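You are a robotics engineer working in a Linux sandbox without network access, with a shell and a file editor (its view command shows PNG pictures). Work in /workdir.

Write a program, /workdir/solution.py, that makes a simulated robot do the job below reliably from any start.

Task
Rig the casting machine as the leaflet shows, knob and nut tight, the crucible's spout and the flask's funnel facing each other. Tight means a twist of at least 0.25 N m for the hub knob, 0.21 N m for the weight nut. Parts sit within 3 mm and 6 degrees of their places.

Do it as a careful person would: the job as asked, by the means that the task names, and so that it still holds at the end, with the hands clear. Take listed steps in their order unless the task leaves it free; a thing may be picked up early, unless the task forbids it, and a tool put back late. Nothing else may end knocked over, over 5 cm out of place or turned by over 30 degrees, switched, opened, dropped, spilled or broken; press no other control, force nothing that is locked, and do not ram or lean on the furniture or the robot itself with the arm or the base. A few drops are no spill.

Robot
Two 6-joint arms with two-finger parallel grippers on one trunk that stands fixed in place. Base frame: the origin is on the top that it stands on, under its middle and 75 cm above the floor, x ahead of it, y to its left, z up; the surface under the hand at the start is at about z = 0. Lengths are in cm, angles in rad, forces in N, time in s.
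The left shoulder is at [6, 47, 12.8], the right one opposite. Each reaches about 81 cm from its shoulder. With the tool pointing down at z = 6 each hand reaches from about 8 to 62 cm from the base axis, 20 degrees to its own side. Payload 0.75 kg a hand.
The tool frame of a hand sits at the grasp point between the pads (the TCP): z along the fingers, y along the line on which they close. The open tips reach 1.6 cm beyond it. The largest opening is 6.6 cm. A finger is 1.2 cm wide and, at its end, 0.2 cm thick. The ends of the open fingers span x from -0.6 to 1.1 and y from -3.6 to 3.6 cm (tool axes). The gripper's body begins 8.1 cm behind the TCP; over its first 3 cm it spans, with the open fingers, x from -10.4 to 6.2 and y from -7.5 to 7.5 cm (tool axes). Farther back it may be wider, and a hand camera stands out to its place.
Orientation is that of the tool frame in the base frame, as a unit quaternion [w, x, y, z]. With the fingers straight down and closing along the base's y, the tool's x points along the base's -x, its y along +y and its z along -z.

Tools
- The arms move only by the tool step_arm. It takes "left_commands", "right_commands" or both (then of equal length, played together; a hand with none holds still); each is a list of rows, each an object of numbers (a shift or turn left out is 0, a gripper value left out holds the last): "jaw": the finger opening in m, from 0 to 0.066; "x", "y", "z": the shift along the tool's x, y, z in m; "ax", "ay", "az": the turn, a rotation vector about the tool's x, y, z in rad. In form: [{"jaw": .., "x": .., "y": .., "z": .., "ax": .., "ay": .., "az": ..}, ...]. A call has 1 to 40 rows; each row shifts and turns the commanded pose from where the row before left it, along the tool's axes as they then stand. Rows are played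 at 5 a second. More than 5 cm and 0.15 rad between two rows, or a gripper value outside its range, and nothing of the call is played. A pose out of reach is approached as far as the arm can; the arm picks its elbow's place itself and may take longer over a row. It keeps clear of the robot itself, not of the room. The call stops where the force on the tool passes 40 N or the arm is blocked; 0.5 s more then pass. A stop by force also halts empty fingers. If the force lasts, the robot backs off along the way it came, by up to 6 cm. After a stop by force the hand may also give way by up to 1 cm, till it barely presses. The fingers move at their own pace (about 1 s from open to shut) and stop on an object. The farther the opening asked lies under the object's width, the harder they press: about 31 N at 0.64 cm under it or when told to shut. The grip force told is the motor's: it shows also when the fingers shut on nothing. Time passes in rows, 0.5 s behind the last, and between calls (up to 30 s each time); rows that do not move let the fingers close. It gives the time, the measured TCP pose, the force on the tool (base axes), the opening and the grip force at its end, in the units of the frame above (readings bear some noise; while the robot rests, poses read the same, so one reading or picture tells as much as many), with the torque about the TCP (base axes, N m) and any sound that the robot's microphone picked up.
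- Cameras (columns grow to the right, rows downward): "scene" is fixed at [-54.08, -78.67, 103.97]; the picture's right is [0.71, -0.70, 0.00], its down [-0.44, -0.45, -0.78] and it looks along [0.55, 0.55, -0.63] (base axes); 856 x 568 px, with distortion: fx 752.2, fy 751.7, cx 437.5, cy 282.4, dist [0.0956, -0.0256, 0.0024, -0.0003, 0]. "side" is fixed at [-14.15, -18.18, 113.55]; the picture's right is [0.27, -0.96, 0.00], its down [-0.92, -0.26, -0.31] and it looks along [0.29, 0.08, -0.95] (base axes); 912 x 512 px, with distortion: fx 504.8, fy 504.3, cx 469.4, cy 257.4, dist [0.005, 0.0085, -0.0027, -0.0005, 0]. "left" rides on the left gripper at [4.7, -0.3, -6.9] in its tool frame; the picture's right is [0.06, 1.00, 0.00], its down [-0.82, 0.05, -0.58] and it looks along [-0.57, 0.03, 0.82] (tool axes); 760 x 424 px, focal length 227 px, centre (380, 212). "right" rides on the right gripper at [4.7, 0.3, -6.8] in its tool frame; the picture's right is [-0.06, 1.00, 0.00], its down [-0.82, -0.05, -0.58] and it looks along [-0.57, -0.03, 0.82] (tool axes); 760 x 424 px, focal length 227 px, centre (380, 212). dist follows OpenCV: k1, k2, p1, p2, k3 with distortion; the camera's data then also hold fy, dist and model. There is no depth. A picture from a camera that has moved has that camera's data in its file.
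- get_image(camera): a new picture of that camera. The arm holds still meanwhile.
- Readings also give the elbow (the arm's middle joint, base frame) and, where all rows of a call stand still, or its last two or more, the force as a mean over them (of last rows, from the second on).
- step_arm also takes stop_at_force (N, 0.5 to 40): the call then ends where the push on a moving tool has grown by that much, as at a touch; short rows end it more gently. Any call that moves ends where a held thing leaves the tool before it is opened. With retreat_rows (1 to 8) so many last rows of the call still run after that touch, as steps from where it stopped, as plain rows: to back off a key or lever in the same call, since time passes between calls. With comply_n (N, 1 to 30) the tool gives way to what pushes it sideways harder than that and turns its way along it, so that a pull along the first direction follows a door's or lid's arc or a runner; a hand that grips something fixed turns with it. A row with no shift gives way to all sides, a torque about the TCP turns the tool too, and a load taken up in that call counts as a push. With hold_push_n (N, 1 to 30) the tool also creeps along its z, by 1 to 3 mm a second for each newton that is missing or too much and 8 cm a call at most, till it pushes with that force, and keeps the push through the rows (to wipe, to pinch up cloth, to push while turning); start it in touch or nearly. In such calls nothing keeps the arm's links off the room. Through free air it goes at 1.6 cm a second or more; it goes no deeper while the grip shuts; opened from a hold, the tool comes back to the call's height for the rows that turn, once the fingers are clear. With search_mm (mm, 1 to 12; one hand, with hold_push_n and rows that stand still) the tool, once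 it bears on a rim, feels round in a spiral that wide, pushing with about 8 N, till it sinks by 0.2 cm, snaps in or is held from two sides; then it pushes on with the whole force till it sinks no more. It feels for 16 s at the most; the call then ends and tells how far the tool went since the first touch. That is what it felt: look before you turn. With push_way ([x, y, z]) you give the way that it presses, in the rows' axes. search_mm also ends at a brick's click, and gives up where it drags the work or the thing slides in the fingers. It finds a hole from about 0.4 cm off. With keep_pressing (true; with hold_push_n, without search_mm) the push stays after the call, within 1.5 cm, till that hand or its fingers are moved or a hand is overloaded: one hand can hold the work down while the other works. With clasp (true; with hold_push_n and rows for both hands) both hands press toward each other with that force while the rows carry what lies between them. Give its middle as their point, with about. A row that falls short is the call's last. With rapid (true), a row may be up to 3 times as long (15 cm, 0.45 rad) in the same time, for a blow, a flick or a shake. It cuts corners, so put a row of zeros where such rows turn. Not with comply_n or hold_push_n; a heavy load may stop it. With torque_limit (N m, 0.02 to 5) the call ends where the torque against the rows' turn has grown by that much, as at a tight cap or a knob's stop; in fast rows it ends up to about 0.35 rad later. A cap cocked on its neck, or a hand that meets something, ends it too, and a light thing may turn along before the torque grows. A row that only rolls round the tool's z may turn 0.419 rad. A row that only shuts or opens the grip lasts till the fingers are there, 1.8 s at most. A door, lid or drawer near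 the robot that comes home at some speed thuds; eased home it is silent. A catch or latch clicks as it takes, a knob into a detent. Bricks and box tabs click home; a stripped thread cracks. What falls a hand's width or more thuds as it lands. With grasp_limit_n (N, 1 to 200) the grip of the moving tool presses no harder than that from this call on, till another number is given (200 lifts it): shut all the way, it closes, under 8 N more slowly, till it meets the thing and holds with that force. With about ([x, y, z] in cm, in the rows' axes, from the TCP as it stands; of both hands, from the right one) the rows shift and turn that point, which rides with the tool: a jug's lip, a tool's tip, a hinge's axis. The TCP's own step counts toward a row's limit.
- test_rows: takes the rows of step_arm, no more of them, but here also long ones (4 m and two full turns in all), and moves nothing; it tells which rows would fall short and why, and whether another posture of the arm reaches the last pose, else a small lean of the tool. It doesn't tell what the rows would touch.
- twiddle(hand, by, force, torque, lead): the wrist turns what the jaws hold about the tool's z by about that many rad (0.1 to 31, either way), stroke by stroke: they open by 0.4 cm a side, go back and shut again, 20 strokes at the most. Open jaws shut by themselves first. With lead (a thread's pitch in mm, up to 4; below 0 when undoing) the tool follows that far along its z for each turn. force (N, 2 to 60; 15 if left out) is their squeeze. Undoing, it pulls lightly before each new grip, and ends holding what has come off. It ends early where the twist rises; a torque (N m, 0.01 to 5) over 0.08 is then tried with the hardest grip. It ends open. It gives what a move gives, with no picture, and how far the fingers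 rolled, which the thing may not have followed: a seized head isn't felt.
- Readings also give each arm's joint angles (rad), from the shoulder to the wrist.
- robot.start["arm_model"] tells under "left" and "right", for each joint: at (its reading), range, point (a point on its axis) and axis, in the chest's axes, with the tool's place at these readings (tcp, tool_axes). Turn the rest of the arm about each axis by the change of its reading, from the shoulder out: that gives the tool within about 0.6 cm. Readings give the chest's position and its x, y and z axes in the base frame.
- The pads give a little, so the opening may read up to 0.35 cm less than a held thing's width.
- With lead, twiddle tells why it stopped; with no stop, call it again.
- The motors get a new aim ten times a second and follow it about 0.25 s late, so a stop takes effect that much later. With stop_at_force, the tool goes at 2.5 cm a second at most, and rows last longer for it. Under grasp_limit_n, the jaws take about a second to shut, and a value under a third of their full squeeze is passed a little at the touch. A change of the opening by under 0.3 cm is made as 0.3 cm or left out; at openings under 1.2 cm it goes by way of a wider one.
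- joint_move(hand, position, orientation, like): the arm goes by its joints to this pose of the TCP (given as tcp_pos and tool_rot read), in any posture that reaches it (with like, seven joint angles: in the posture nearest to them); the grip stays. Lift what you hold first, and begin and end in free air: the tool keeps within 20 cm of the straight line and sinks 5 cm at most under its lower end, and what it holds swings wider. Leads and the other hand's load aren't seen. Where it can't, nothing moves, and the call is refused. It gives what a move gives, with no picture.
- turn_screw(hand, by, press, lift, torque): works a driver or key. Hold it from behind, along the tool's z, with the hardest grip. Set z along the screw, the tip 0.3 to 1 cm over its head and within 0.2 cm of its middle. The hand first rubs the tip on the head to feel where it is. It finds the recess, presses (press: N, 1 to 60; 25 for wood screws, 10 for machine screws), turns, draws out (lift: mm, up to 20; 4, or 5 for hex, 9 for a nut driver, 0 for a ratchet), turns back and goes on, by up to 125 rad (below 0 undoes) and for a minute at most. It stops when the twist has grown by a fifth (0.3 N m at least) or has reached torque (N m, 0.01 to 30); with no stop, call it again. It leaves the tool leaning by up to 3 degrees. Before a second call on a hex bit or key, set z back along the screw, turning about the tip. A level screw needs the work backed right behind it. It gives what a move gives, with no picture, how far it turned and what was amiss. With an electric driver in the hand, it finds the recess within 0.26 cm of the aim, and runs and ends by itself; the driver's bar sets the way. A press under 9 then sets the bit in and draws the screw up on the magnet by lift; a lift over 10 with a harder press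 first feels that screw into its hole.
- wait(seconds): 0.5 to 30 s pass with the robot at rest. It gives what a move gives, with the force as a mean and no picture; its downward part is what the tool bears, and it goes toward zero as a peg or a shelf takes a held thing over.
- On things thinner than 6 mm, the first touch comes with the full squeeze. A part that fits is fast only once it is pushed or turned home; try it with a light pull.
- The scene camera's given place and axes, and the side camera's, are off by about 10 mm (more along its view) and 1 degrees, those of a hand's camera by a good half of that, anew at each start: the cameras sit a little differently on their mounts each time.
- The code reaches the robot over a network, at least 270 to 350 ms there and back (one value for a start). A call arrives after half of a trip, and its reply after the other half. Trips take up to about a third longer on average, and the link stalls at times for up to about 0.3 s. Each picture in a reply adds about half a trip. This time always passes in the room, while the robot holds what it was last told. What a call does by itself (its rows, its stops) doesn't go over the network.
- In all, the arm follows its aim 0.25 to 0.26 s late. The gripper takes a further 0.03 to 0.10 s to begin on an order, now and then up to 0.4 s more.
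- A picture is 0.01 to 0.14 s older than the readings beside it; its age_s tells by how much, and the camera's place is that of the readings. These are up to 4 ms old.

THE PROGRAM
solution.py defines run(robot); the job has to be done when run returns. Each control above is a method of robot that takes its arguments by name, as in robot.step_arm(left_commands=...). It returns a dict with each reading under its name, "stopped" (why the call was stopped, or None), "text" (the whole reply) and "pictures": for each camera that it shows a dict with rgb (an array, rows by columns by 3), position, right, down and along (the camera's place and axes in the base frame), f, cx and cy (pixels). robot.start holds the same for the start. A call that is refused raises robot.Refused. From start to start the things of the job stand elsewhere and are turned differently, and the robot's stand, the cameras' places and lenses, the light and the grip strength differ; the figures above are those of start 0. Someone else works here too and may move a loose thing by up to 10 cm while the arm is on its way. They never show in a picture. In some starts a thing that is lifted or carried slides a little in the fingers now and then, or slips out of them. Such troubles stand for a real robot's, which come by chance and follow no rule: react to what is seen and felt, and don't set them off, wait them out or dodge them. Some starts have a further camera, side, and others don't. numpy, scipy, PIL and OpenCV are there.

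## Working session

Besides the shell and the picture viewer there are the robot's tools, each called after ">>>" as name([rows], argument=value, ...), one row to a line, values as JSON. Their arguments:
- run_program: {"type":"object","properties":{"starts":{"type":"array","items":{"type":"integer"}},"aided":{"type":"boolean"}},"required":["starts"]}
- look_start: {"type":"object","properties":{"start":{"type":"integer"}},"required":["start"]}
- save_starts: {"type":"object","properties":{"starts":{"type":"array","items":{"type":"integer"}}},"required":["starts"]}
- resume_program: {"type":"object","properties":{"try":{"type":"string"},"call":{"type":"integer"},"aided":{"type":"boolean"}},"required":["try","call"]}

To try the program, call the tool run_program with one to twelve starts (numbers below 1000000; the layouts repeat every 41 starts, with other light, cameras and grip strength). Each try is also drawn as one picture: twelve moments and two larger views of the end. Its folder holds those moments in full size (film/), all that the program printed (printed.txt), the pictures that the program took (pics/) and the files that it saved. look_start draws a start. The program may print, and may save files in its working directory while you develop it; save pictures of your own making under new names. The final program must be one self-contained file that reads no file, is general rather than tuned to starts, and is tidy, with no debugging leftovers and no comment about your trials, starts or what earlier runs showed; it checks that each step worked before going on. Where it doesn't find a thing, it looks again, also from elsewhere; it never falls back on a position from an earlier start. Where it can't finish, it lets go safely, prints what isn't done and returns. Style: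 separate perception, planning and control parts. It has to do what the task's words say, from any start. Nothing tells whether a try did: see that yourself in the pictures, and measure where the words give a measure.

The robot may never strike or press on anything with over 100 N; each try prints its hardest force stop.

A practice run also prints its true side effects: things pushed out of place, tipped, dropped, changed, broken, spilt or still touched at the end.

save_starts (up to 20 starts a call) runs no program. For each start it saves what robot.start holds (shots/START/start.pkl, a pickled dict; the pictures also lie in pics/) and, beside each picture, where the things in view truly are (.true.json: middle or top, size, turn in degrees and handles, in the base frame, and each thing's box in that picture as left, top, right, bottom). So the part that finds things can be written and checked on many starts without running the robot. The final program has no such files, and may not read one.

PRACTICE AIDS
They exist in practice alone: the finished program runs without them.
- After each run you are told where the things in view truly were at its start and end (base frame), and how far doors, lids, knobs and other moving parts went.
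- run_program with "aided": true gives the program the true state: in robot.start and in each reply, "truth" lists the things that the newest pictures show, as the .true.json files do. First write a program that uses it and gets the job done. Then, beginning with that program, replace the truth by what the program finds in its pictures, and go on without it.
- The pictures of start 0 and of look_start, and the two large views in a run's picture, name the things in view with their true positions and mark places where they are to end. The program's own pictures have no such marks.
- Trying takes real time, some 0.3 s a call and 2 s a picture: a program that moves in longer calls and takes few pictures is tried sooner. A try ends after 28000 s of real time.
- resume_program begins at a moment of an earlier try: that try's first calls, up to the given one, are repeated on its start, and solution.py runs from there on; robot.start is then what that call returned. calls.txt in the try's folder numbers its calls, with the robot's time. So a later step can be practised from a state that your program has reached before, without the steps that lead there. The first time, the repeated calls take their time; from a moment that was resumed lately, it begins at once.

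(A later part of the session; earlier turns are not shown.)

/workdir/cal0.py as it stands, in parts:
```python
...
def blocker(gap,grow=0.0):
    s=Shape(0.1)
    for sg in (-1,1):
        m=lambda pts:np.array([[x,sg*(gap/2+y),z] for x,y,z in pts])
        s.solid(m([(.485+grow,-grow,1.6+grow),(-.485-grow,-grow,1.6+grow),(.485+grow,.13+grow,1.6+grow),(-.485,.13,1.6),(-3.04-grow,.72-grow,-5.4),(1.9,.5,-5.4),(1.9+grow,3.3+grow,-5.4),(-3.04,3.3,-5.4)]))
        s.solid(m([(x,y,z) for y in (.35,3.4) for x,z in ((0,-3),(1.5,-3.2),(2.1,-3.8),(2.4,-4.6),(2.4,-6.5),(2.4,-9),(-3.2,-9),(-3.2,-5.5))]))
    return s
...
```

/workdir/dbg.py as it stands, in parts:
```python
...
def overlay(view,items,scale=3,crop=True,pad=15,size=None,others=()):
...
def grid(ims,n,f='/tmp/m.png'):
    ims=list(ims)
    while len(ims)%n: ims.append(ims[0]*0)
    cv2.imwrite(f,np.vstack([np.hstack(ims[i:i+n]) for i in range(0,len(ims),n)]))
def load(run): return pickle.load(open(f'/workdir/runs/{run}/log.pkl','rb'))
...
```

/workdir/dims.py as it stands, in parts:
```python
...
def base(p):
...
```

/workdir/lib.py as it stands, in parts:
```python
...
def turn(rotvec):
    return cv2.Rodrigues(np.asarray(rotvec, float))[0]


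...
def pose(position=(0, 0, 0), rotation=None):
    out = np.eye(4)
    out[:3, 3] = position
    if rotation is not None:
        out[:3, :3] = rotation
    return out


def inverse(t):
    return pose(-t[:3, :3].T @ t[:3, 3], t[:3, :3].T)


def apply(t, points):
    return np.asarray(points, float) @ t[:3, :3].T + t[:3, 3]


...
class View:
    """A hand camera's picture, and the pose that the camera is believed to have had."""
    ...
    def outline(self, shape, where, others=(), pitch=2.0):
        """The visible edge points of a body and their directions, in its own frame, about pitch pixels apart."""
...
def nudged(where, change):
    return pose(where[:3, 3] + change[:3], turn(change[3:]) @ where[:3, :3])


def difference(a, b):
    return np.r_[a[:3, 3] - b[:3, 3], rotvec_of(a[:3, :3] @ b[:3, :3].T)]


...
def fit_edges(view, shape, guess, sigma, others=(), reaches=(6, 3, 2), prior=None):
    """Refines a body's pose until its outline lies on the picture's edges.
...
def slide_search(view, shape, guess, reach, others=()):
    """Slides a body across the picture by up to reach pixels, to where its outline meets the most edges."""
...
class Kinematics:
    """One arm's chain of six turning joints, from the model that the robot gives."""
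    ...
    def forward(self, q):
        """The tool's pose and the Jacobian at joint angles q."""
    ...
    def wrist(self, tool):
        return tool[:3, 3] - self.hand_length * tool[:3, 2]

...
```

View /tmp/m.png

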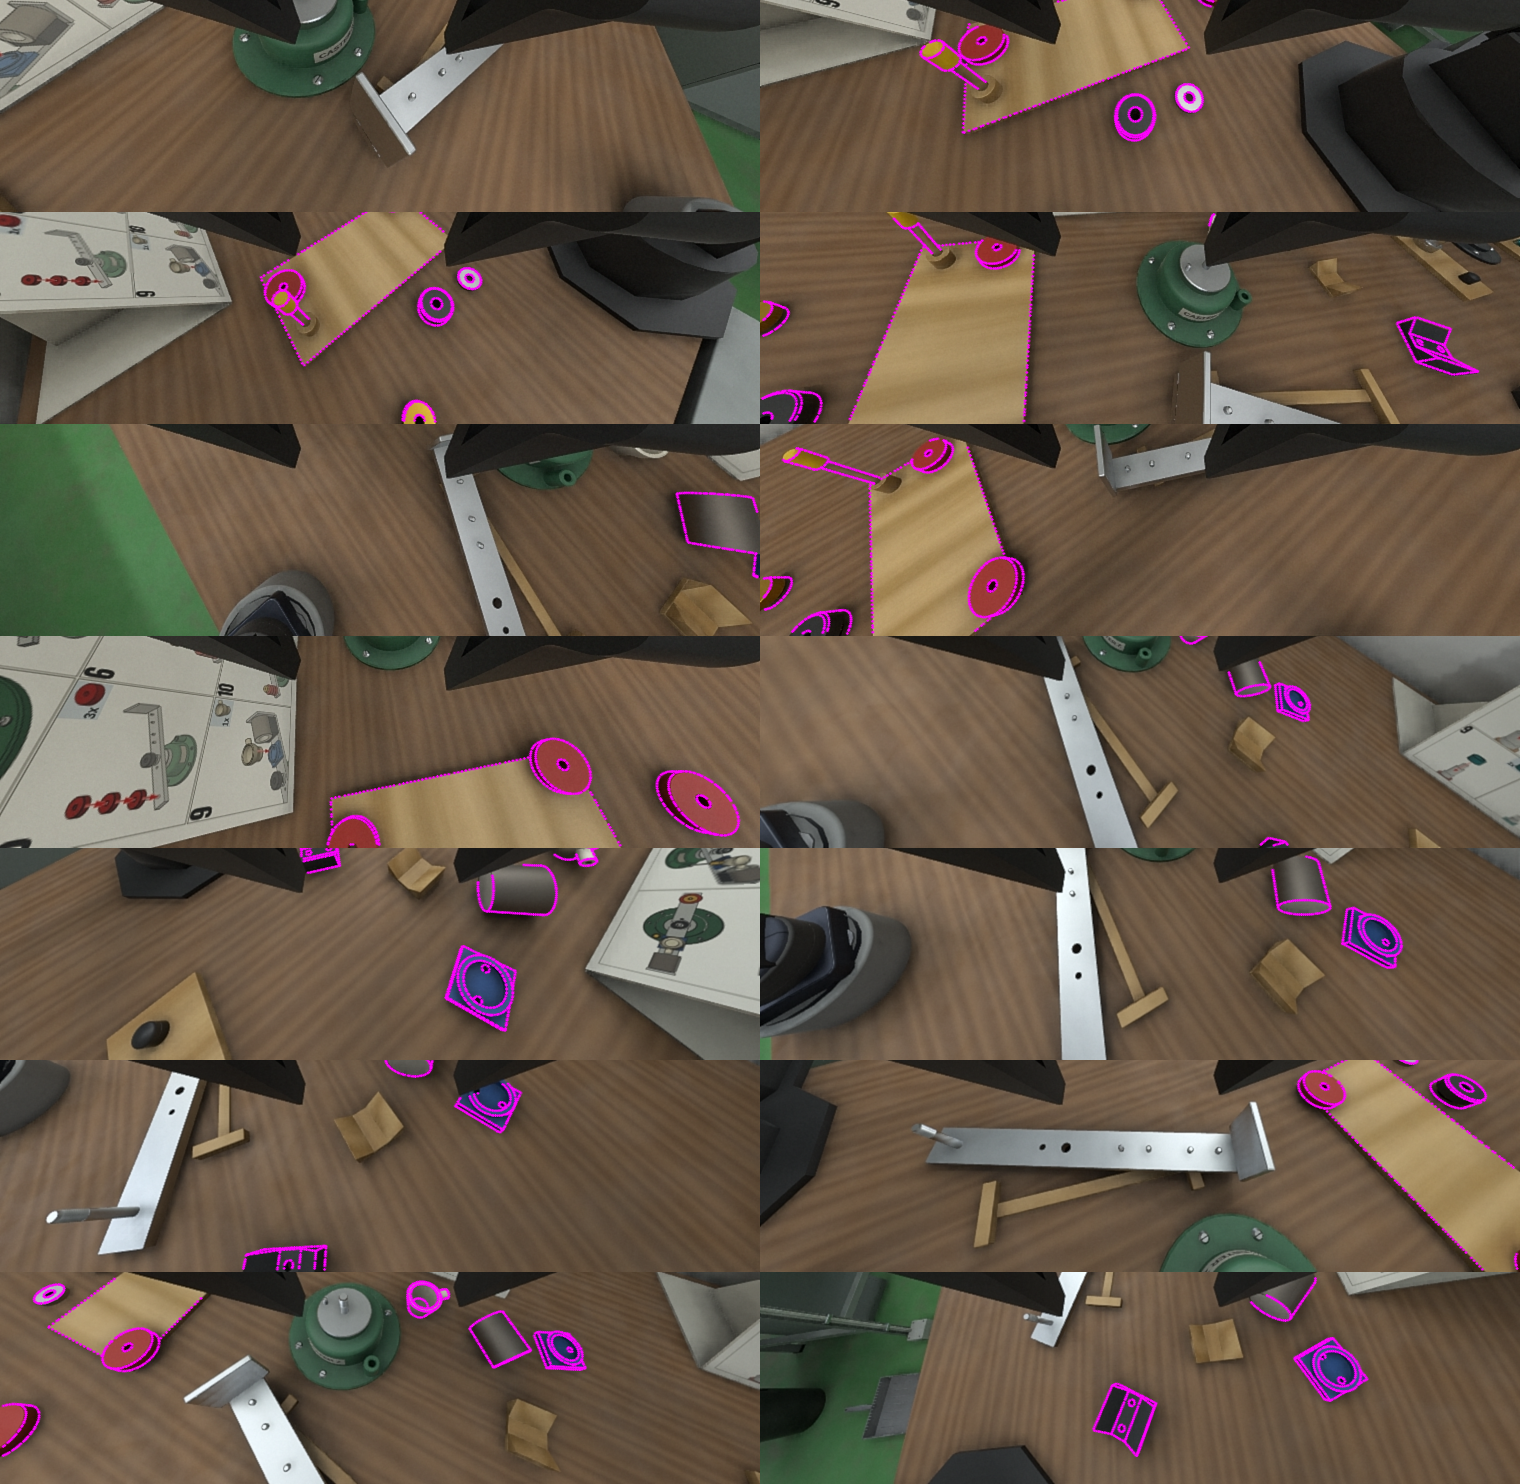

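```bash
cd /workdir && ./py cal1.py 009_start28 009_start39 > /tmp/o.txt; awk 'NR%3==0' /tmp/o.txt; cat > cal2.py <<'E'
from cal0 import *
from scipy.optimize import least_squares
def data(run,side):
    d=load(run); kin=Kinematics(d['start'],side)
    cs=[c for c in pickle.load(open(f'runs/{run}/cams.pkl','rb')) if c['side']==side and c['support']>0.5 and c['count']>200]
    return kin,cs
def resid(Cp,c,floor=(0.03,0.001)):
    # scene-pose difference about the fitted centre, whitened
    W=c['C']@inverse(Cp); P=pose(c['ctr']); e=difference(W@P,P)
    L=np.linalg.cholesky(np.linalg.inv(c['spread']*4+np.diag([floor[0]**2]*3+[floor[1]**2]*3)))
    return L.T@e
def torques(kin,q):
    # gravity levers about each joint of elbow, wrist and hand
    T,J=kin.forward(q); 
    w=kin.wrist(T); h=T[:3,3]-10*T[:3,2]
    Jh=J[:3]+np.cross(J[3:].T,h-T[:3,3]).T
    return Jh[2]/30
def model(kind,kin,c,x):
    q=c['q']
    if kind=='mount': return c['tool']@nudged(c['M'],x[:6]),x[:6]*0
    if kind=='joints': return kin.forward(q+x[6:12])[0]@nudged(c['M'],x[:6]),0
    if kind=='joints+g': return kin.forward(q+x[6:12]+x[12:18]*torques(kin,q))[0]@nudged(c['M'],x[:6]),0
    if kind=='joints+gain': return kin.forward(q+x[6:12]+x[12:18]*(q-kin.rest))[0]@nudged(c['M'],x[:6]),0
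    if kind=='joints+base': return nudged(np.eye(4),x[12:18])@kin.forward(q+x[6:12])[0]@nudged(c['M'],x[:6]),0
    if kind=='joints+g+base': return nudged(np.eye(4),x[18:24])@kin.forward(q+x[6:12]+x[12:18]*torques(kin,q))[0]@nudged(c['M'],x[:6]),0
if __name__=='__main__':
 for run in ('009_start1','009_start28','009_start39'):
  for side in ('left','right'):
    kin,cs=data(run,side); print(run,side,len(cs))
    for kind,n in (('mount',6),('joints',12),('joints+g',18),('joints+gain',18),('joints+base',18),('joints+g+base',24)):
        sig=np.r_[[1,1,1,.02,.02,.02],[.1]*12,[.1]*6][:n]
        if kind=='joints+base': sig[12:15]=1
        if kind=='joints+g+base': sig[18:21]=1
        f=lambda x:np.r_[np.concatenate([resid(model(kind,kin,c,x)[0],c) for c in cs]),x/sig]
        r=least_squares(f,np.zeros(n),loss='soft_l1')
        E=np.array([difference(c['C']@inverse(model(kind,kin,c,r.x)[0])@pose(c['ctr']),pose(c['ctr'])) for c in cs])
        x=r.x.copy(); x[3:]*=57.3
        print('  %-14s cost %6.1f'%(kind,r.cost),np.median(np.abs(E),0)*[10,10,10,57,57,57],x)
E
./py cal2.py
```

```text
left 7 0.67 668 [20.96 13.51 21.34] [ 0.4   0.95 -0.56  1.18  2.93 -0.93] [0.05 0.1  0.02]
left 10 0.63 790 [19.2   1.78 21.04] [ 0.63  0.86 -0.5   1.4   2.79 -1.9 ] [0.04 0.07 0.02]
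left 13 0.61 532 [33.27  5.43 16.6 ] [-0.31  0.63 -0.71  1.06  3.49 -0.88] [0.03 0.08 0.01]
left 16 0.63 706 [29.91 13.66 20.05] [-0.23  1.19 -0.61  0.69  3.77 -0.57] [0.05 0.05 0.01]
left 19 0.40 646 [30.9   2.1  22.66] [ 1.39 -0.08 -1.46  1.79  6.   -3.92] [0.08 0.1  0.03]
left 22 0.62 835 [21.55 16.32 20.72] [-0.41  1.11 -0.01  0.55  4.12 -0.63] [0.05 0.07 0.02]
left 25 0.62 776 [24.17  3.11 17.5 ] [ 0.77  1.03 -0.53  1.48  3.08 -1.01] [0.02 0.06 0.01]
right 33 0.66 400 [ 36.14 -11.43  18.04] [-0.4  -0.19  0.05  0.05  0.05  0.54] [0.06 0.07 0.02]
right 36 0.56 784 [ 40.32 -18.4   18.63] [ 0.06 -0.57  0.22 -0.51  0.38  0.46] [0.03 0.04 0.02]
right 39 0.59 587 [ 16.56 -14.81  16.18] [ 0.8  -0.32  0.01 -0.19  0.87  0.43] [0.05 0.11 0.03]
right 42 0.60 441 [ 24.92 -16.93  21.91] [ 0.1  -0.05  0.26  0.86  0.11  0.73] [0.35 0.1  0.06]
right 45 0.61 388 [ 30.24 -35.08  21.62] [ 0.21  0.17  0.46 -1.76 -0.22  0.27] [0.16 0.09 0.07]
right 48 0.63 441 [ 21.3  -29.04  23.27] [-0.24 -0.26 -0.58  0.62  0.22  0.48] [0.08 0.11 0.02]
right 51 0.64 276 [ 41.16 -23.87  17.52] [ 0.21  0.03  0.27 -0.53 -0.16  0.21] [0.17 0.1  0.05]
left 5 0.67 359 [30.37 27.93 17.73] [-0.18  0.15 -0.03  1.34 -0.14 -1.34] [0.09 0.21 0.04]
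left 8 0.57 670 [22.21 13.2  17.69] [ 0.42  0.33 -0.13  1.06 -1.42 -1.26] [0.05 0.05 0.02]
left 11 0.72 410 [38.63 28.   21.94] [ 0.51 -0.39 -0.33  2.01 -0.31 -1.13] [0.09 0.12 0.03]
left 14 0.61 717 [20.91  5.15 19.26] [ 0.31  0.19 -0.12  1.36 -1.26 -0.95] [0.09 0.04 0.03]
left 17 0.60 866 [28.28 13.34 19.47] [-0.11 -0.14 -0.04  0.73 -1.36 -1.36] [0.05 0.05 0.02]
left 20 0.59 952 [25.83 28.41 16.14] [ 0.25  0.7  -0.33  0.04 -0.   -1.43] [0.02 0.02 0.01]
left 23 0.57 642 [28.85 10.66 20.18] [ 0.43  0.02 -0.15  1.36 -1.66 -1.11] [0.03 0.07 0.01]
left 26 0.63 522 [23.31 25.94 21.6 ] [ 0.22 -0.32 -0.28  1.32 -0.89 -1.17] [0.11 0.09 0.03]
right 34 0.80 344 [ 28.68 -33.72  23.31] [-0.23  0.11  0.4  -2.28  0.19  1.09] [0.16 0.27 0.04]
right 37 0.64 761 [ 35.06 -21.37  17.52] [ 0.41 -0.2  -0.16 -2.21 -0.8   1.32] [0.04 0.04 0.02]
right 40 0.65 511 [ 19.94 -12.41  19.7 ] [ 0.35 -0.59 -0.25 -1.32 -1.1   1.16] [0.05 0.05 0.02]
right 43 0.49 587 [20.87 -5.88 19.85] [-0.01 -0.84 -0.35  1.   -0.75  1.2 ] [0.06 0.06 0.02]
right 46 0.82 396 [ 34.26 -31.6   18.95] [-0.29 -0.02  0.03 -2.38 -0.18  1.37] [0.1  0.26 0.04]
right 49 0.42 421 [24.62 -5.37 16.72] [ 0.28 -0.06 -0.08 -0.86 -0.04  1.43] [0.06 0.09 0.02]
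right 52 0.77 384 [ 34.49 -19.45  17.81] [-0.08 -0.18 -0.09 -1.72  0.02  1.16] [0.24 0.36 0.04]
009_start1 left 21
  mount          cost  520.9 [4.2  1.21 0.75 0.5  0.86 0.09] [ 0.41 -0.08  0.06  0.28 -0.16 -1.2 ]
  joints         cost   81.8 [0.39 0.35 0.2  0.06 0.12 0.05] [ 0.42  0.01 -0.    0.09  0.01 -0.03 -0.47 -0.15  0.07  1.02  0.22  0.68]
  joints+g       cost   80.0 [0.41 0.32 0.36 0.05 0.13 0.04] [ 0.42  0.01 -0.04  0.09  0.   -0.03 -0.47  0.05 -0.22  1.02  0.19  0.68  0.    0.11 -0.29  0.1   0.67  0.03]
  joints+gain    cost   79.7 [0.4  0.33 0.3  0.05 0.12 0.03] [ 0.42  0.   -0.04  0.09  0.   -0.03 -0.47 -0.12  0.03  1.02  0.24  0.69  0.02 -0.06  0.04  0.05  0.14  0.01]
  joints+base    cost   73.5 [0.29 0.28 0.29 0.1  0.13 0.04] [ 0.4  -0.01  0.05  0.1   0.04 -0.04 -0.43 -0.17  0.32  1.05  0.03  0.84  1.88  5.18  9.6  -0.04 -0.03 -0.14]
  joints+g+base  cost   71.0 [0.34 0.29 0.29 0.07 0.13 0.04] [ 0.39 -0.01  0.07  0.1   0.05 -0.04 -0.43  0.31  0.2   1.1   0.02  0.81  0.    0.18  0.01 -0.23  0.03  0.01  2.07  7.36 13.52 -0.08 -0.14 -0.11]
009_start1 right 19
  mount          cost 1202.2 [1.99 7.94 2.18 1.14 0.84 0.4 ] [ 0.17 -0.6  -0.19 -0.16  1.58 -4.75]
  joints         cost  135.2 [0.5  0.73 0.65 0.19 0.18 0.07] [ 0.34 -0.05 -0.08 -0.18  0.24 -0.13  0.36  1.01 -1.47 -1.66  2.05 -4.26]
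  joints+g       cost  120.6 [0.25 0.77 0.46 0.17 0.32 0.08] [ 0.37 -0.03 -0.18 -0.17  0.16 -0.13  0.36  1.75 -0.5  -1.65  2.04 -4.26 -0.    0.39  1.09  1.98 -0.48 -0.03]
  joints+gain    cost  115.9 [0.18 0.48 0.63 0.17 0.3  0.08] [ 0.38 -0.02 -0.26 -0.17  0.16 -0.13  0.36  1.22 -1.35 -1.67  1.86 -4.18 -0.15 -0.36  0.04  0.57  0.32  0.05]
  joints+base    cost  104.1 [0.1  0.37 0.62 0.13 0.22 0.05] [ 0.31 -0.05  0.02 -0.21  0.29 -0.13  0.23  1.38 -1.14 -1.66  1.91 -4.07 -0.18  1.89 30.35  0.48 -0.27  0.34]
  joints+g+base  cost  100.4 [0.2  0.41 0.56 0.14 0.25 0.05] [ 0.33 -0.05  0.08 -0.22  0.25 -0.13  0.21  1.98  0.16 -1.61  1.98 -4.12 -0.    0.26  1.53 -0.26 -1.45 -0.05 -0.07  0.35 32.7   0.49 -0.43  0.31]
009_start28 left 18
  mount          cost 1684.2 [6.54 7.25 2.04 0.94 3.39 0.27] [ 0.27  0.82  0.44  0.45 -0.46  0.95]
  joints         cost  223.2 [0.66 1.28 0.94 0.17 0.17 0.12] [ 0.49  0.03  0.79  0.24  0.18  0.08 -1.67  0.71 -1.24  2.19  3.14 -2.33]
  joints+g       cost  215.7 [0.78 1.43 0.65 0.19 0.2  0.13] [ 0.49  0.    0.78  0.2   0.17  0.09 -1.67  1.27 -0.97  2.18  3.17 -2.32  0.    0.39  0.29  0.89 -0.38  0.04]
  joints+gain    cost  204.7 [0.24 1.26 0.58 0.16 0.21 0.06] [ 0.5   0.01  0.73  0.21  0.17  0.09 -1.69  0.53 -0.91  2.18  3.05 -2.35  0.15 -0.78 -0.44  0.09  0.02  0.02]
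  joints+base    cost   83.5 [0.23 0.22 0.59 0.1  0.18 0.09] [ 0.47  0.02  0.73  0.23  0.17  0.06 -1.78  0.46  0.33  2.51  2.23 -1.52  8.18 17.37 25.09 -0.38 -0.4  -1.05]
  joints+g+base  cost   80.2 [0.21 0.25 0.56 0.08 0.18 0.08] [ 0.47  0.03  0.79  0.22  0.19  0.06 -1.78  0.66  0.45  2.52  2.25 -1.51 -0.    0.07  0.17 -1.28 -0.17  0.05  8.12 17.22 31.57 -0.44 -0.43 -1.06]
009_start28 right 21
  mount          cost  284.9 [0.72 2.47 1.26 0.34 0.24 0.07] [ 0.41 -0.02 -0.1  -0.22  0.04 -0.46]
  joints         cost  100.6 [0.35 0.7  1.04 0.12 0.25 0.06] [ 0.42 -0.   -0.17 -0.13  0.05 -0.02 -0.01 -0.05  0.04 -0.29  0.28 -0.43]
  joints+g       cost   88.3 [0.43 0.58 0.76 0.14 0.16 0.06] [ 0.43 -0.   -0.2  -0.13  0.03 -0.02 -0.04  0.34  1.83 -0.26  0.3  -0.46  0.    0.21  1.89 -0.34 -0.74  0.01]
  joints+gain    cost   85.8 [0.4  0.56 1.   0.15 0.19 0.07] [ 0.42 -0.01 -0.04 -0.16  0.04 -0.02 -0.03  0.03 -0.37 -0.28  0.63 -0.45  0.22  0.11  0.24 -0.14  0.03  0.01]
  joints+base    cost   66.2 [0.39 0.48 0.77 0.13 0.13 0.07] [ 0.4  -0.01 -0.11 -0.14  0.09 -0.01  0.15 -0.24  0.18 -0.49  0.14 -0.39 -0.95  4.12 13.93  0.05  0.48 -0.11]
  joints+g+base  cost   64.3 [0.33 0.44 0.88 0.12 0.15 0.06] [ 0.4  -0.   -0.32 -0.13  0.08 -0.02  0.15 -0.09  0.47 -0.46  0.15 -0.4   0.    0.09  0.37  1.11  0.61 -0.   -0.87  2.01 -0.22 -0.    0.48 -0.14]
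009_start39 left 22
  mount          cost 1049.9 [4.85 4.5  1.15 1.02 1.   0.11] [ 0.33  0.08  0.11 -0.07  0.75  1.19]
  joints         cost  151.2 [0.36 0.62 0.98 0.26 0.23 0.05] [ 0.31  0.02  0.03  0.15  0.2   0.02  0.52  0.14  0.01 -1.55  0.01 -0.54]
  joints+g       cost  147.7 [0.32 0.61 0.95 0.24 0.19 0.04] [ 0.31  0.01 -0.05  0.15  0.22  0.02  0.53  0.38  0.5  -1.56 -0.08 -0.53 -0.    0.13  0.43  1.07 -0.24  0.  ]
  joints+gain    cost  133.7 [0.28 0.34 0.97 0.26 0.18 0.08] [ 0.3   0.02 -0.2   0.15  0.22  0.02  0.53  0.25  0.32 -1.55 -0.3  -0.53 -0.33 -0.29 -0.1   0.25  0.22  0.  ]
  joints+base    cost  115.5 [0.28 0.34 0.87 0.23 0.14 0.04] [ 0.3  -0.   -0.11  0.15  0.23  0.02  0.15  0.03  0.61 -1.39 -0.18 -0.61 -0.8  -8.86 -2.59 -0.06 -0.36 -0.31]
  joints+g+base  cost  113.6 [0.32 0.38 0.79 0.22 0.16 0.04] [ 0.3   0.    0.05  0.15  0.23  0.02  0.14 -0.08  1.87 -1.39 -0.15 -0.6   0.   -0.06  1.26 -0.77 -2.17  0.   -0.88 -9.43  5.68 -0.07 -0.35 -0.33]
009_start39 right 17
  mount          cost  665.1 [1.95 4.35 2.34 1.1  0.58 0.16] [ 0.27 -0.11  0.45  0.89  1.01 -1.13]
  joints         cost  130.7 [0.35 0.59 1.78 0.29 0.28 0.07] [ 0.16  0.07  0.37 -0.31  0.26 -0.03  0.44  0.01 -0.11 -1.66  0.58 -0.66]
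  joints+g       cost  120.9 [0.33 0.53 1.85 0.29 0.28 0.06] [ 0.2   0.06  0.23 -0.3   0.14 -0.04  0.35  0.51  1.22 -1.6   0.4  -0.75 -0.    0.28  1.21  2.93 -0.85  0.02]
  joints+gain    cost  114.4 [0.47 0.51 1.59 0.4  0.28 0.11] [ 0.2   0.06 -0.09 -0.27  0.12 -0.04  0.3   0.15  0.51 -1.56 -0.03 -0.8  -0.29 -0.22  0.09  1.05  0.62 -0.05]
  joints+base    cost   88.5 [0.34 0.42 1.29 0.34 0.39 0.07] [ 0.24  0.03  0.3  -0.26  0.1  -0.04 -0.1  -0.37  0.68 -1.33  0.32 -0.83  0.07  7.49 -9.24 -0.29 -0.32  0.38]
  joints+g+base  cost   88.1 [0.33 0.49 1.54 0.36 0.39 0.07] [ 0.23  0.03  0.35 -0.26  0.1  -0.04 -0.11 -0.42  1.59 -1.32  0.36 -0.85 -0.    0.01  0.94  0.19 -1.35  0.02  0.09  7.06 -9.48 -0.34 -0.29  0.36]
```

```bash
cd /workdir
cat > /tmp/a.py <<'E'
from cal2 import *
def m2(kind,kin,c,x):
    q=c['q']+x[6:12]; B=np.eye(4)
    if 'g' in kind: q=q+x[17:23]*torques(kin,q)
    if 't' in kind: B=pose(x[12:15])
    if 'r' in kind: B=B@pose(kin.shoulder,turn([x[15],x[16],0]))@pose(-kin.shoulder)
    return B@kin.forward(q)[0]@nudged(c['M'],x[:6])
for run in ('009_start1','009_start28','009_start39'):
  for side in ('left','right'):
    kin,cs=data(run,side); print(run,side,len(cs))
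    for kind in ('','t','r','tr','tg'):
        sig=np.r_[[1,1,.3,.01,.01,.01],[.1]*6,[1]*3,[.02]*2,[.03]*6]
        f=lambda x:np.r_[np.concatenate([resid(m2(kind,kin,c,x),c) for c in cs]),x/sig]
        r=least_squares(f,np.zeros(23),loss='soft_l1')
        x=r.x.copy(); x[3:12]*=57.3; x[15:]*=57.3
        print('  %-4s cost %6.1f'%(kind,r.cost),x[:6],x[6:12],x[12:15],x[15:17],x[17:] if 'g' in kind else '')
E
./py /tmp/a.py
```

```text
009_start1 left 21
       cost   81.9 [ 0.42  0.01 -0.    0.09  0.01 -0.01] [-0.47 -0.15  0.07  1.02  0.22  0.71] [0. 0. 0.] [0. 0.] 
  t    cost   73.6 [ 0.41 -0.01  0.05  0.09  0.03 -0.01] [-0.3  -0.22  0.33  1.06  0.03  0.86] [0.14 0.08 0.14] [0. 0.] 
  r    cost   81.8 [ 0.42  0.01 -0.    0.09  0.01 -0.01] [-0.47 -0.13  0.07  1.01  0.22  0.71] [-0.  0.  0.] [-0.02 -0.  ] 
  tr   cost   73.5 [ 0.4  -0.01  0.05  0.1   0.04 -0.01] [-0.3  -0.17  0.32  1.05  0.03  0.87] [0.14 0.08 0.14] [-0.04 -0.03] 
  tg   cost   71.9 [ 0.4  -0.02  0.04  0.09  0.03 -0.01] [-0.32  0.06  0.28  1.07  0.03  0.85] [0.11 0.1  0.16] [-0. -0.] [ 0.    0.13  0.04 -0.03  0.08  0.  ]
009_start1 right 19
       cost  135.3 [ 0.35 -0.04 -0.08 -0.18  0.24 -0.03] [ 0.37  1.01 -1.48 -1.66  2.06 -4.36] [0. 0. 0.] [0. 0.] 
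  t    cost  109.7 [ 0.34 -0.03  0.06 -0.18  0.24 -0.03] [ 0.53  0.6  -0.86 -1.59  1.88 -4.2 ] [0.3  0.06 0.17] [0. 0.] 
  r    cost  115.2 [ 0.31 -0.05 -0.09 -0.21  0.29 -0.03] [ 0.39  1.85 -1.58 -1.74  2.09 -4.33] [-0.  0.  0.] [ 0.64 -0.42] 
  tr   cost  104.3 [ 0.31 -0.04  0.02 -0.21  0.29 -0.03] [ 0.57  1.38 -1.14 -1.66  1.91 -4.16] [ 0.22 -0.04  0.17] [ 0.48 -0.27] 
  tg   cost  107.0 [ 0.35 -0.03 -0.07 -0.19  0.2  -0.03] [ 0.52  0.91  0.04 -1.59  1.96 -4.22] [0.27 0.04 0.05] [-0.  0.] [ 0.    0.14  1.09  0.57 -0.35 -0.  ]
009_start28 left 18
       cost  224.8 [0.49 0.03 0.77 0.24 0.18 0.02] [-1.67  0.71 -1.21  2.19  3.11 -2.4 ] [0. 0. 0.] [0. 0.] 
  t    cost   94.0 [0.48 0.02 0.74 0.22 0.14 0.01] [-0.71 -0.1   0.38  2.49  2.31 -1.53] [0.98 0.21 0.17] [0. 0.] 
  r    cost  212.1 [0.46 0.01 0.75 0.19 0.21 0.02] [-1.65  1.42 -1.06  2.18  3.   -2.38] [ 0. -0.  0.] [-0.65 -0.46] 
  tr   cost   85.3 [0.47 0.02 0.72 0.23 0.17 0.01] [-0.73  0.46  0.33  2.51  2.23 -1.56] [0.92 0.27 0.16] [-0.38 -0.4 ] 
  tg   cost   91.5 [0.48 0.03 0.69 0.24 0.15 0.01] [-0.7  -0.33  0.83  2.49  2.3  -1.52] [0.99 0.18 0.11] [0. 0.] [ 0.   -0.11  0.4  -0.67  0.08  0.01]
009_start28 right 21
       cost  100.8 [ 0.42  0.   -0.17 -0.13  0.05 -0.  ] [-0.01 -0.05  0.03 -0.29  0.28 -0.44] [0. 0. 0.] [0. 0.] 
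  t    cost  100.2 [ 0.42  0.   -0.16 -0.13  0.05 -0.  ] [-0.04 -0.04  0.11 -0.31  0.2  -0.46] [-0.03  0.02  0.06] [0. 0.] 
  r    cost   69.0 [ 0.39 -0.   -0.17 -0.14  0.11 -0.  ] [ 0.07 -0.14 -0.04 -0.49  0.31 -0.37] [0. 0. 0.] [0.12 0.44] 
  tr   cost   66.4 [ 0.4  -0.01 -0.11 -0.14  0.09 -0.  ] [ 0.04 -0.23  0.18 -0.49  0.14 -0.4 ] [-0.    0.05  0.16] [0.06 0.48] 
  tg   cost   86.2 [ 0.42 -0.01 -0.12 -0.14  0.03 -0.  ] [-0.07  0.75  1.17 -0.28  0.22 -0.5 ] [-0.11 -0.07  0.19] [-0. -0.] [-0.    0.33  1.39 -0.19 -0.85  0.  ]
009_start39 left 22
       cost  151.3 [0.31 0.02 0.03 0.15 0.2  0.  ] [ 0.52  0.14  0.02 -1.55  0.01 -0.56] [0. 0. 0.] [0. 0.] 
  t    cost  126.5 [ 0.31  0.01 -0.05  0.15  0.21  0.  ] [ 0.52 -0.13  0.51 -1.54 -0.11 -0.56] [ 0.16 -0.19  0.01] [0. 0.] 
  r    cost  134.8 [ 0.28  0.01 -0.01  0.15  0.25  0.01] [ 0.48  0.66  0.15 -1.43 -0.12 -0.61] [-0.  0. -0.] [-0.34 -0.52] 
  tr   cost  115.7 [ 0.3  -0.   -0.1   0.15  0.23  0.01] [ 0.46  0.03  0.6  -1.39 -0.18 -0.63] [ 0.16 -0.17 -0.05] [-0.06 -0.35] 
  tg   cost  121.9 [ 0.31  0.   -0.13  0.13  0.21  0.  ] [ 0.53 -0.57  1.76 -1.55 -0.07 -0.54] [ 0.2  -0.24 -0.11] [ 0. -0.] [ 0.   -0.21  1.14  0.09 -0.94  0.  ]
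009_start39 right 17
       cost  131.4 [ 0.16  0.07  0.35 -0.31  0.25 -0.01] [ 0.44  0.02 -0.1  -1.66  0.56 -0.68] [0. 0. 0.] [0. 0.] 
  t    cost  102.3 [ 0.17  0.05  0.29 -0.26  0.23 -0.01] [ 0.39 -0.37  0.68 -1.49  0.31 -0.75] [0.28 0.2  0.07] [0. 0.] 
  r    cost  113.4 [ 0.2   0.08  0.32 -0.22  0.19 -0.01] [ 0.3   0.68  0.07 -1.39  0.4  -0.82] [ 0. -0. -0.] [ 0.29 -0.75] 
  tr   cost   89.1 [ 0.24  0.04  0.28 -0.25  0.1  -0.01] [ 0.28 -0.37  0.68 -1.33  0.33 -0.85] [0.24 0.24 0.09] [-0.29 -0.32] 
  tg   cost  100.9 [ 0.17  0.06  0.12 -0.25  0.22 -0.01] [ 0.37 -0.52  1.18 -1.47  0.34 -0.77] [ 0.29  0.21 -0.13] [-0.  0.] [ 0.   -0.08  0.49  0.79  0.24  0.  ]
```

```bash
cd /workdir && cat > /tmp/a.py <<'E'
from cal2 import *
def m2(kin,c,x):
    q=c['q']+x[6:12]
    B=pose(x[12:15])@pose(kin.shoulder,turn([x[15],x[16],0]))@pose(-kin.shoulder)
    return B@kin.forward(q)[0]@nudged(c['M'],x[:6])
for run in ('009_start1','009_start28','009_start39'):
  for side in ('left','right'):
    kin,cs=data(run,side)
    sig=np.r_[[1,1,1,.01,.01,.01],[.1]*6,[1]*3,[.02]*2]
    f=lambda x:np.r_[np.concatenate([resid(m2(kin,c,x),c) for c in cs]),x/sig]
    r=least_squares(f,np.zeros(17),loss='soft_l1'); M=cs[0]['M']
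    F=nudged(M,r.x[:6])@inverse(M)
    Ti=inverse(kin.tool)
    print(run,side,'tip',apply(F,[0,0,1.6]),'axis pt',apply(Ti,kin.points[5]),Ti[:3,:3]@kin.axes[5],'wrist',apply(Ti,kin.points[4]),'mount-nom',difference(nudged(M,r.x[:6]),cs[0]['nom'])*[1,1,1,57,57,57])
    d=load(run); e=[e for e in d['log'] if e['side']==side][7]; print('     fk-reading',e['tool'][:3,3]-e['r'][side+'_tcp_pos'], kin.shoulder, np.linalg.norm(np.diff(kin.points,axis=0),axis=1))
E
./py /tmp/a.py
```

```text
009_start1 left tip [ 0.41 -0.03  1.65] axis pt [ 0.  -0.  -9.5] [-0.  0. -1.] wrist [ -0.01   0.01 -19.98] mount-nom [-0.   -0.23 -0.69  0.58  0.7  -0.05]
     fk-reading [ 0.01  0.01 -0.01] [ 6.  47.  12.8] [ 4.8  30.59 20.   10.   10.47]
009_start1 right tip [ 0.35 -0.01  1.65] axis pt [ 0.01 -0.01 -9.5 ] [ 0. -0.  1.] wrist [ -0.01   0.   -19.97] mount-nom [ 0.21  0.07 -0.15  0.09  0.29  0.33]
     fk-reading [-0.04  0.    0.01] [  5.98 -47.    12.8 ] [ 4.8  30.58 20.01 10.   10.47]
009_start28 left tip [ 0.49 -0.01  2.34] axis pt [-0.   -0.01 -9.5 ] [-0.  0. -1.] wrist [ -0.01  -0.01 -19.98] mount-nom [-0.12  0.35  0.64 -0.02  0.2  -0.12]
     fk-reading [ 0.04 -0.05 -0.  ] [ 6.01 47.01 12.81] [ 4.8  30.59 20.   10.   10.47]
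009_start28 right tip [0.41 0.02 1.49] axis pt [-0.   -0.   -9.49] [ 0. -0.  1.] wrist [ -0.01  -0.   -19.97] mount-nom [-0.05 -0.26  0.3   0.34 -0.75  0.26]
     fk-reading [-0.01  0.    0.02] [  5.99 -46.99  12.81] [ 4.8  30.59 20.   10.   10.48]
009_start39 left tip [ 0.33 -0.02  1.51] axis pt [-0.   0.  -9.5] [-0. -0. -1.] wrist [ -0.01   0.01 -19.98] mount-nom [-0.01 -0.16  0.59  0.11  0.06 -0.4 ]
     fk-reading [-0.01  0.01 -0.  ] [ 5.99 47.01 12.8 ] [ 4.8  30.59 20.   10.   10.48]
009_start39 right tip [0.25 0.07 1.91] axis pt [-0.    0.   -9.49] [0. 0. 1.] wrist [ -0.01  -0.   -19.98] mount-nom [-0.69 -0.38  0.39 -0.1  -0.11 -0.12]
     fk-reading [ 0.01 -0.02 -0.01] [  5.99 -46.99  12.8 ] [ 4.8  30.59 19.99 10.   10.48]
```

```bash
cd /workdir && cat > cal3.py <<'E'
from cal2 import *
from cal1 import locate
import os
def m2(kin,q,M,x):
    B=pose(x[12:15])@pose(kin.shoulder,turn([x[15],x[16],0]))@pose(-kin.shoulder)
    return B@kin.forward(q+x[6:12])[0]@nudged(M,x[:6])
def calib(run,side):
    kin,cs=data(run,side)
    sig=np.r_[[1,1,.3,.01,.01,.01],[.1]*6,[1]*3,[.01]*2]
    f=lambda x:np.r_[np.concatenate([resid(m2(kin,c['q'],c['M'],x),c) for c in cs]),x/sig]
    r=least_squares(f,np.zeros(17),loss='soft_l1')
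    return kin,cs[0]['M'],r.x
def views(run):
    d=load(run); out=[]
    for side in('left','right'):
        kin,M,x=calib(run,side)
        for e in d['log']:
            if e['side']==side and e['tag']=='cal':
                C=m2(kin,np.array(e['r'][side+'_joint angles'])[Kinematics.JOINTS],M,x)
                v=View(e['pic'],C); v.blockers=[(BL,C@inverse(M))]; v.side=side; out.append(v)
    return d,out
BL=blocker(6.6,0.1)
E
cat > /tmp/a.py <<'E'
from cal3 import *
ims=[]
for run in ('009_start1','009_start28','009_start39'):
    d,vs=views(run); T={t['name']:t for t in d['start']['truth']}
    c=np.array(T['flask chock']['centre']); print(run,c,T['casting arm'])
    B=pose([c[0]+0.5,c[1]+24.5,0],Rz(-90)); S=dims.base(dims.P0)
    vs.sort(key=lambda v:-len(v.outline(S,B)[0]))
    for v in vs[:4]:
        G,sc=slide_search(v,S,B,25)
        F=fit_edges(v,S,G,[3,3,.1,.003,.003,.02],prior=B); print(v.side,F.support,F.count,difference(F.pose,B))
        ims.append(overlay(v,[(S,F.pose)],scale=4,size=(480,400)))
grid(ims,4)
E
./py /tmp/a.py
```

```text
009_start1 [ 34.5 -28.    1.2] {'name': 'casting arm', 'centre': [19.5, -11.1, 4.4], 'size': [32.0, 5.4, 7.4], 'yaw': 63.0, 'tilt': 3, 'foot_top_z': [0.0, 8.8]}
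right 0.3879935997287407 449 [ 2.51 -0.01 -0.77 -0.01 -0.    0.03]
right 0.338285953509421 417 [ 2.9   0.33 -0.11  0.   -0.   -0.01]
left 0.37495547720430855 399 [ 2.94 -0.06 -0.13  0.   -0.    0.01]
left 0.40382899237418735 361 [ 3.01 -0.39 -0.36 -0.   -0.   -0.01]
009_start28 [ 29.5 -23.    1.2] {'name': 'casting arm', 'centre': [18.0, 1.5, 4.9], 'size': [32.0, 5.4, 7.4], 'yaw': -90.0, 'tilt': 0, 'foot_top_z': [1.2, 8.6]}
right 0.2767921229243176 478 [ 3.01  0.29 -0.15  0.   -0.    0.  ]
left 0.36483958566538255 384 [ 2.95  0.03 -0.09  0.   -0.    0.  ]
left 0.20112120664905192 470 [ 2.01 -0.35  0.07  0.   -0.   -0.01]
right 0.36148847147463975 421 [ 2.38  0.36 -0.28  0.    0.   -0.01]
009_start39 [34.5 -8.   1.2] {'name': 'casting arm', 'centre': [23.0, 16.5, 4.9], 'size': [32.0, 5.4, 7.4], 'yaw': -90.0, 'tilt': 0, 'foot_top_z': [1.2, 8.6]}
left 0.3327257723250318 445 [ 3.06  0.31 -0.22  0.   -0.    0.02]
left 0.3787063679143704 431 [ 3.05  0.14 -0.04  0.   -0.    0.  ]
left 0.3637903009946106 411 [ 2.96 -0.1  -0.08  0.   -0.    0.  ]
left 0.21388920993455832 409 [ 2.2   0.46  0.06 -0.   -0.   -0.02]
```

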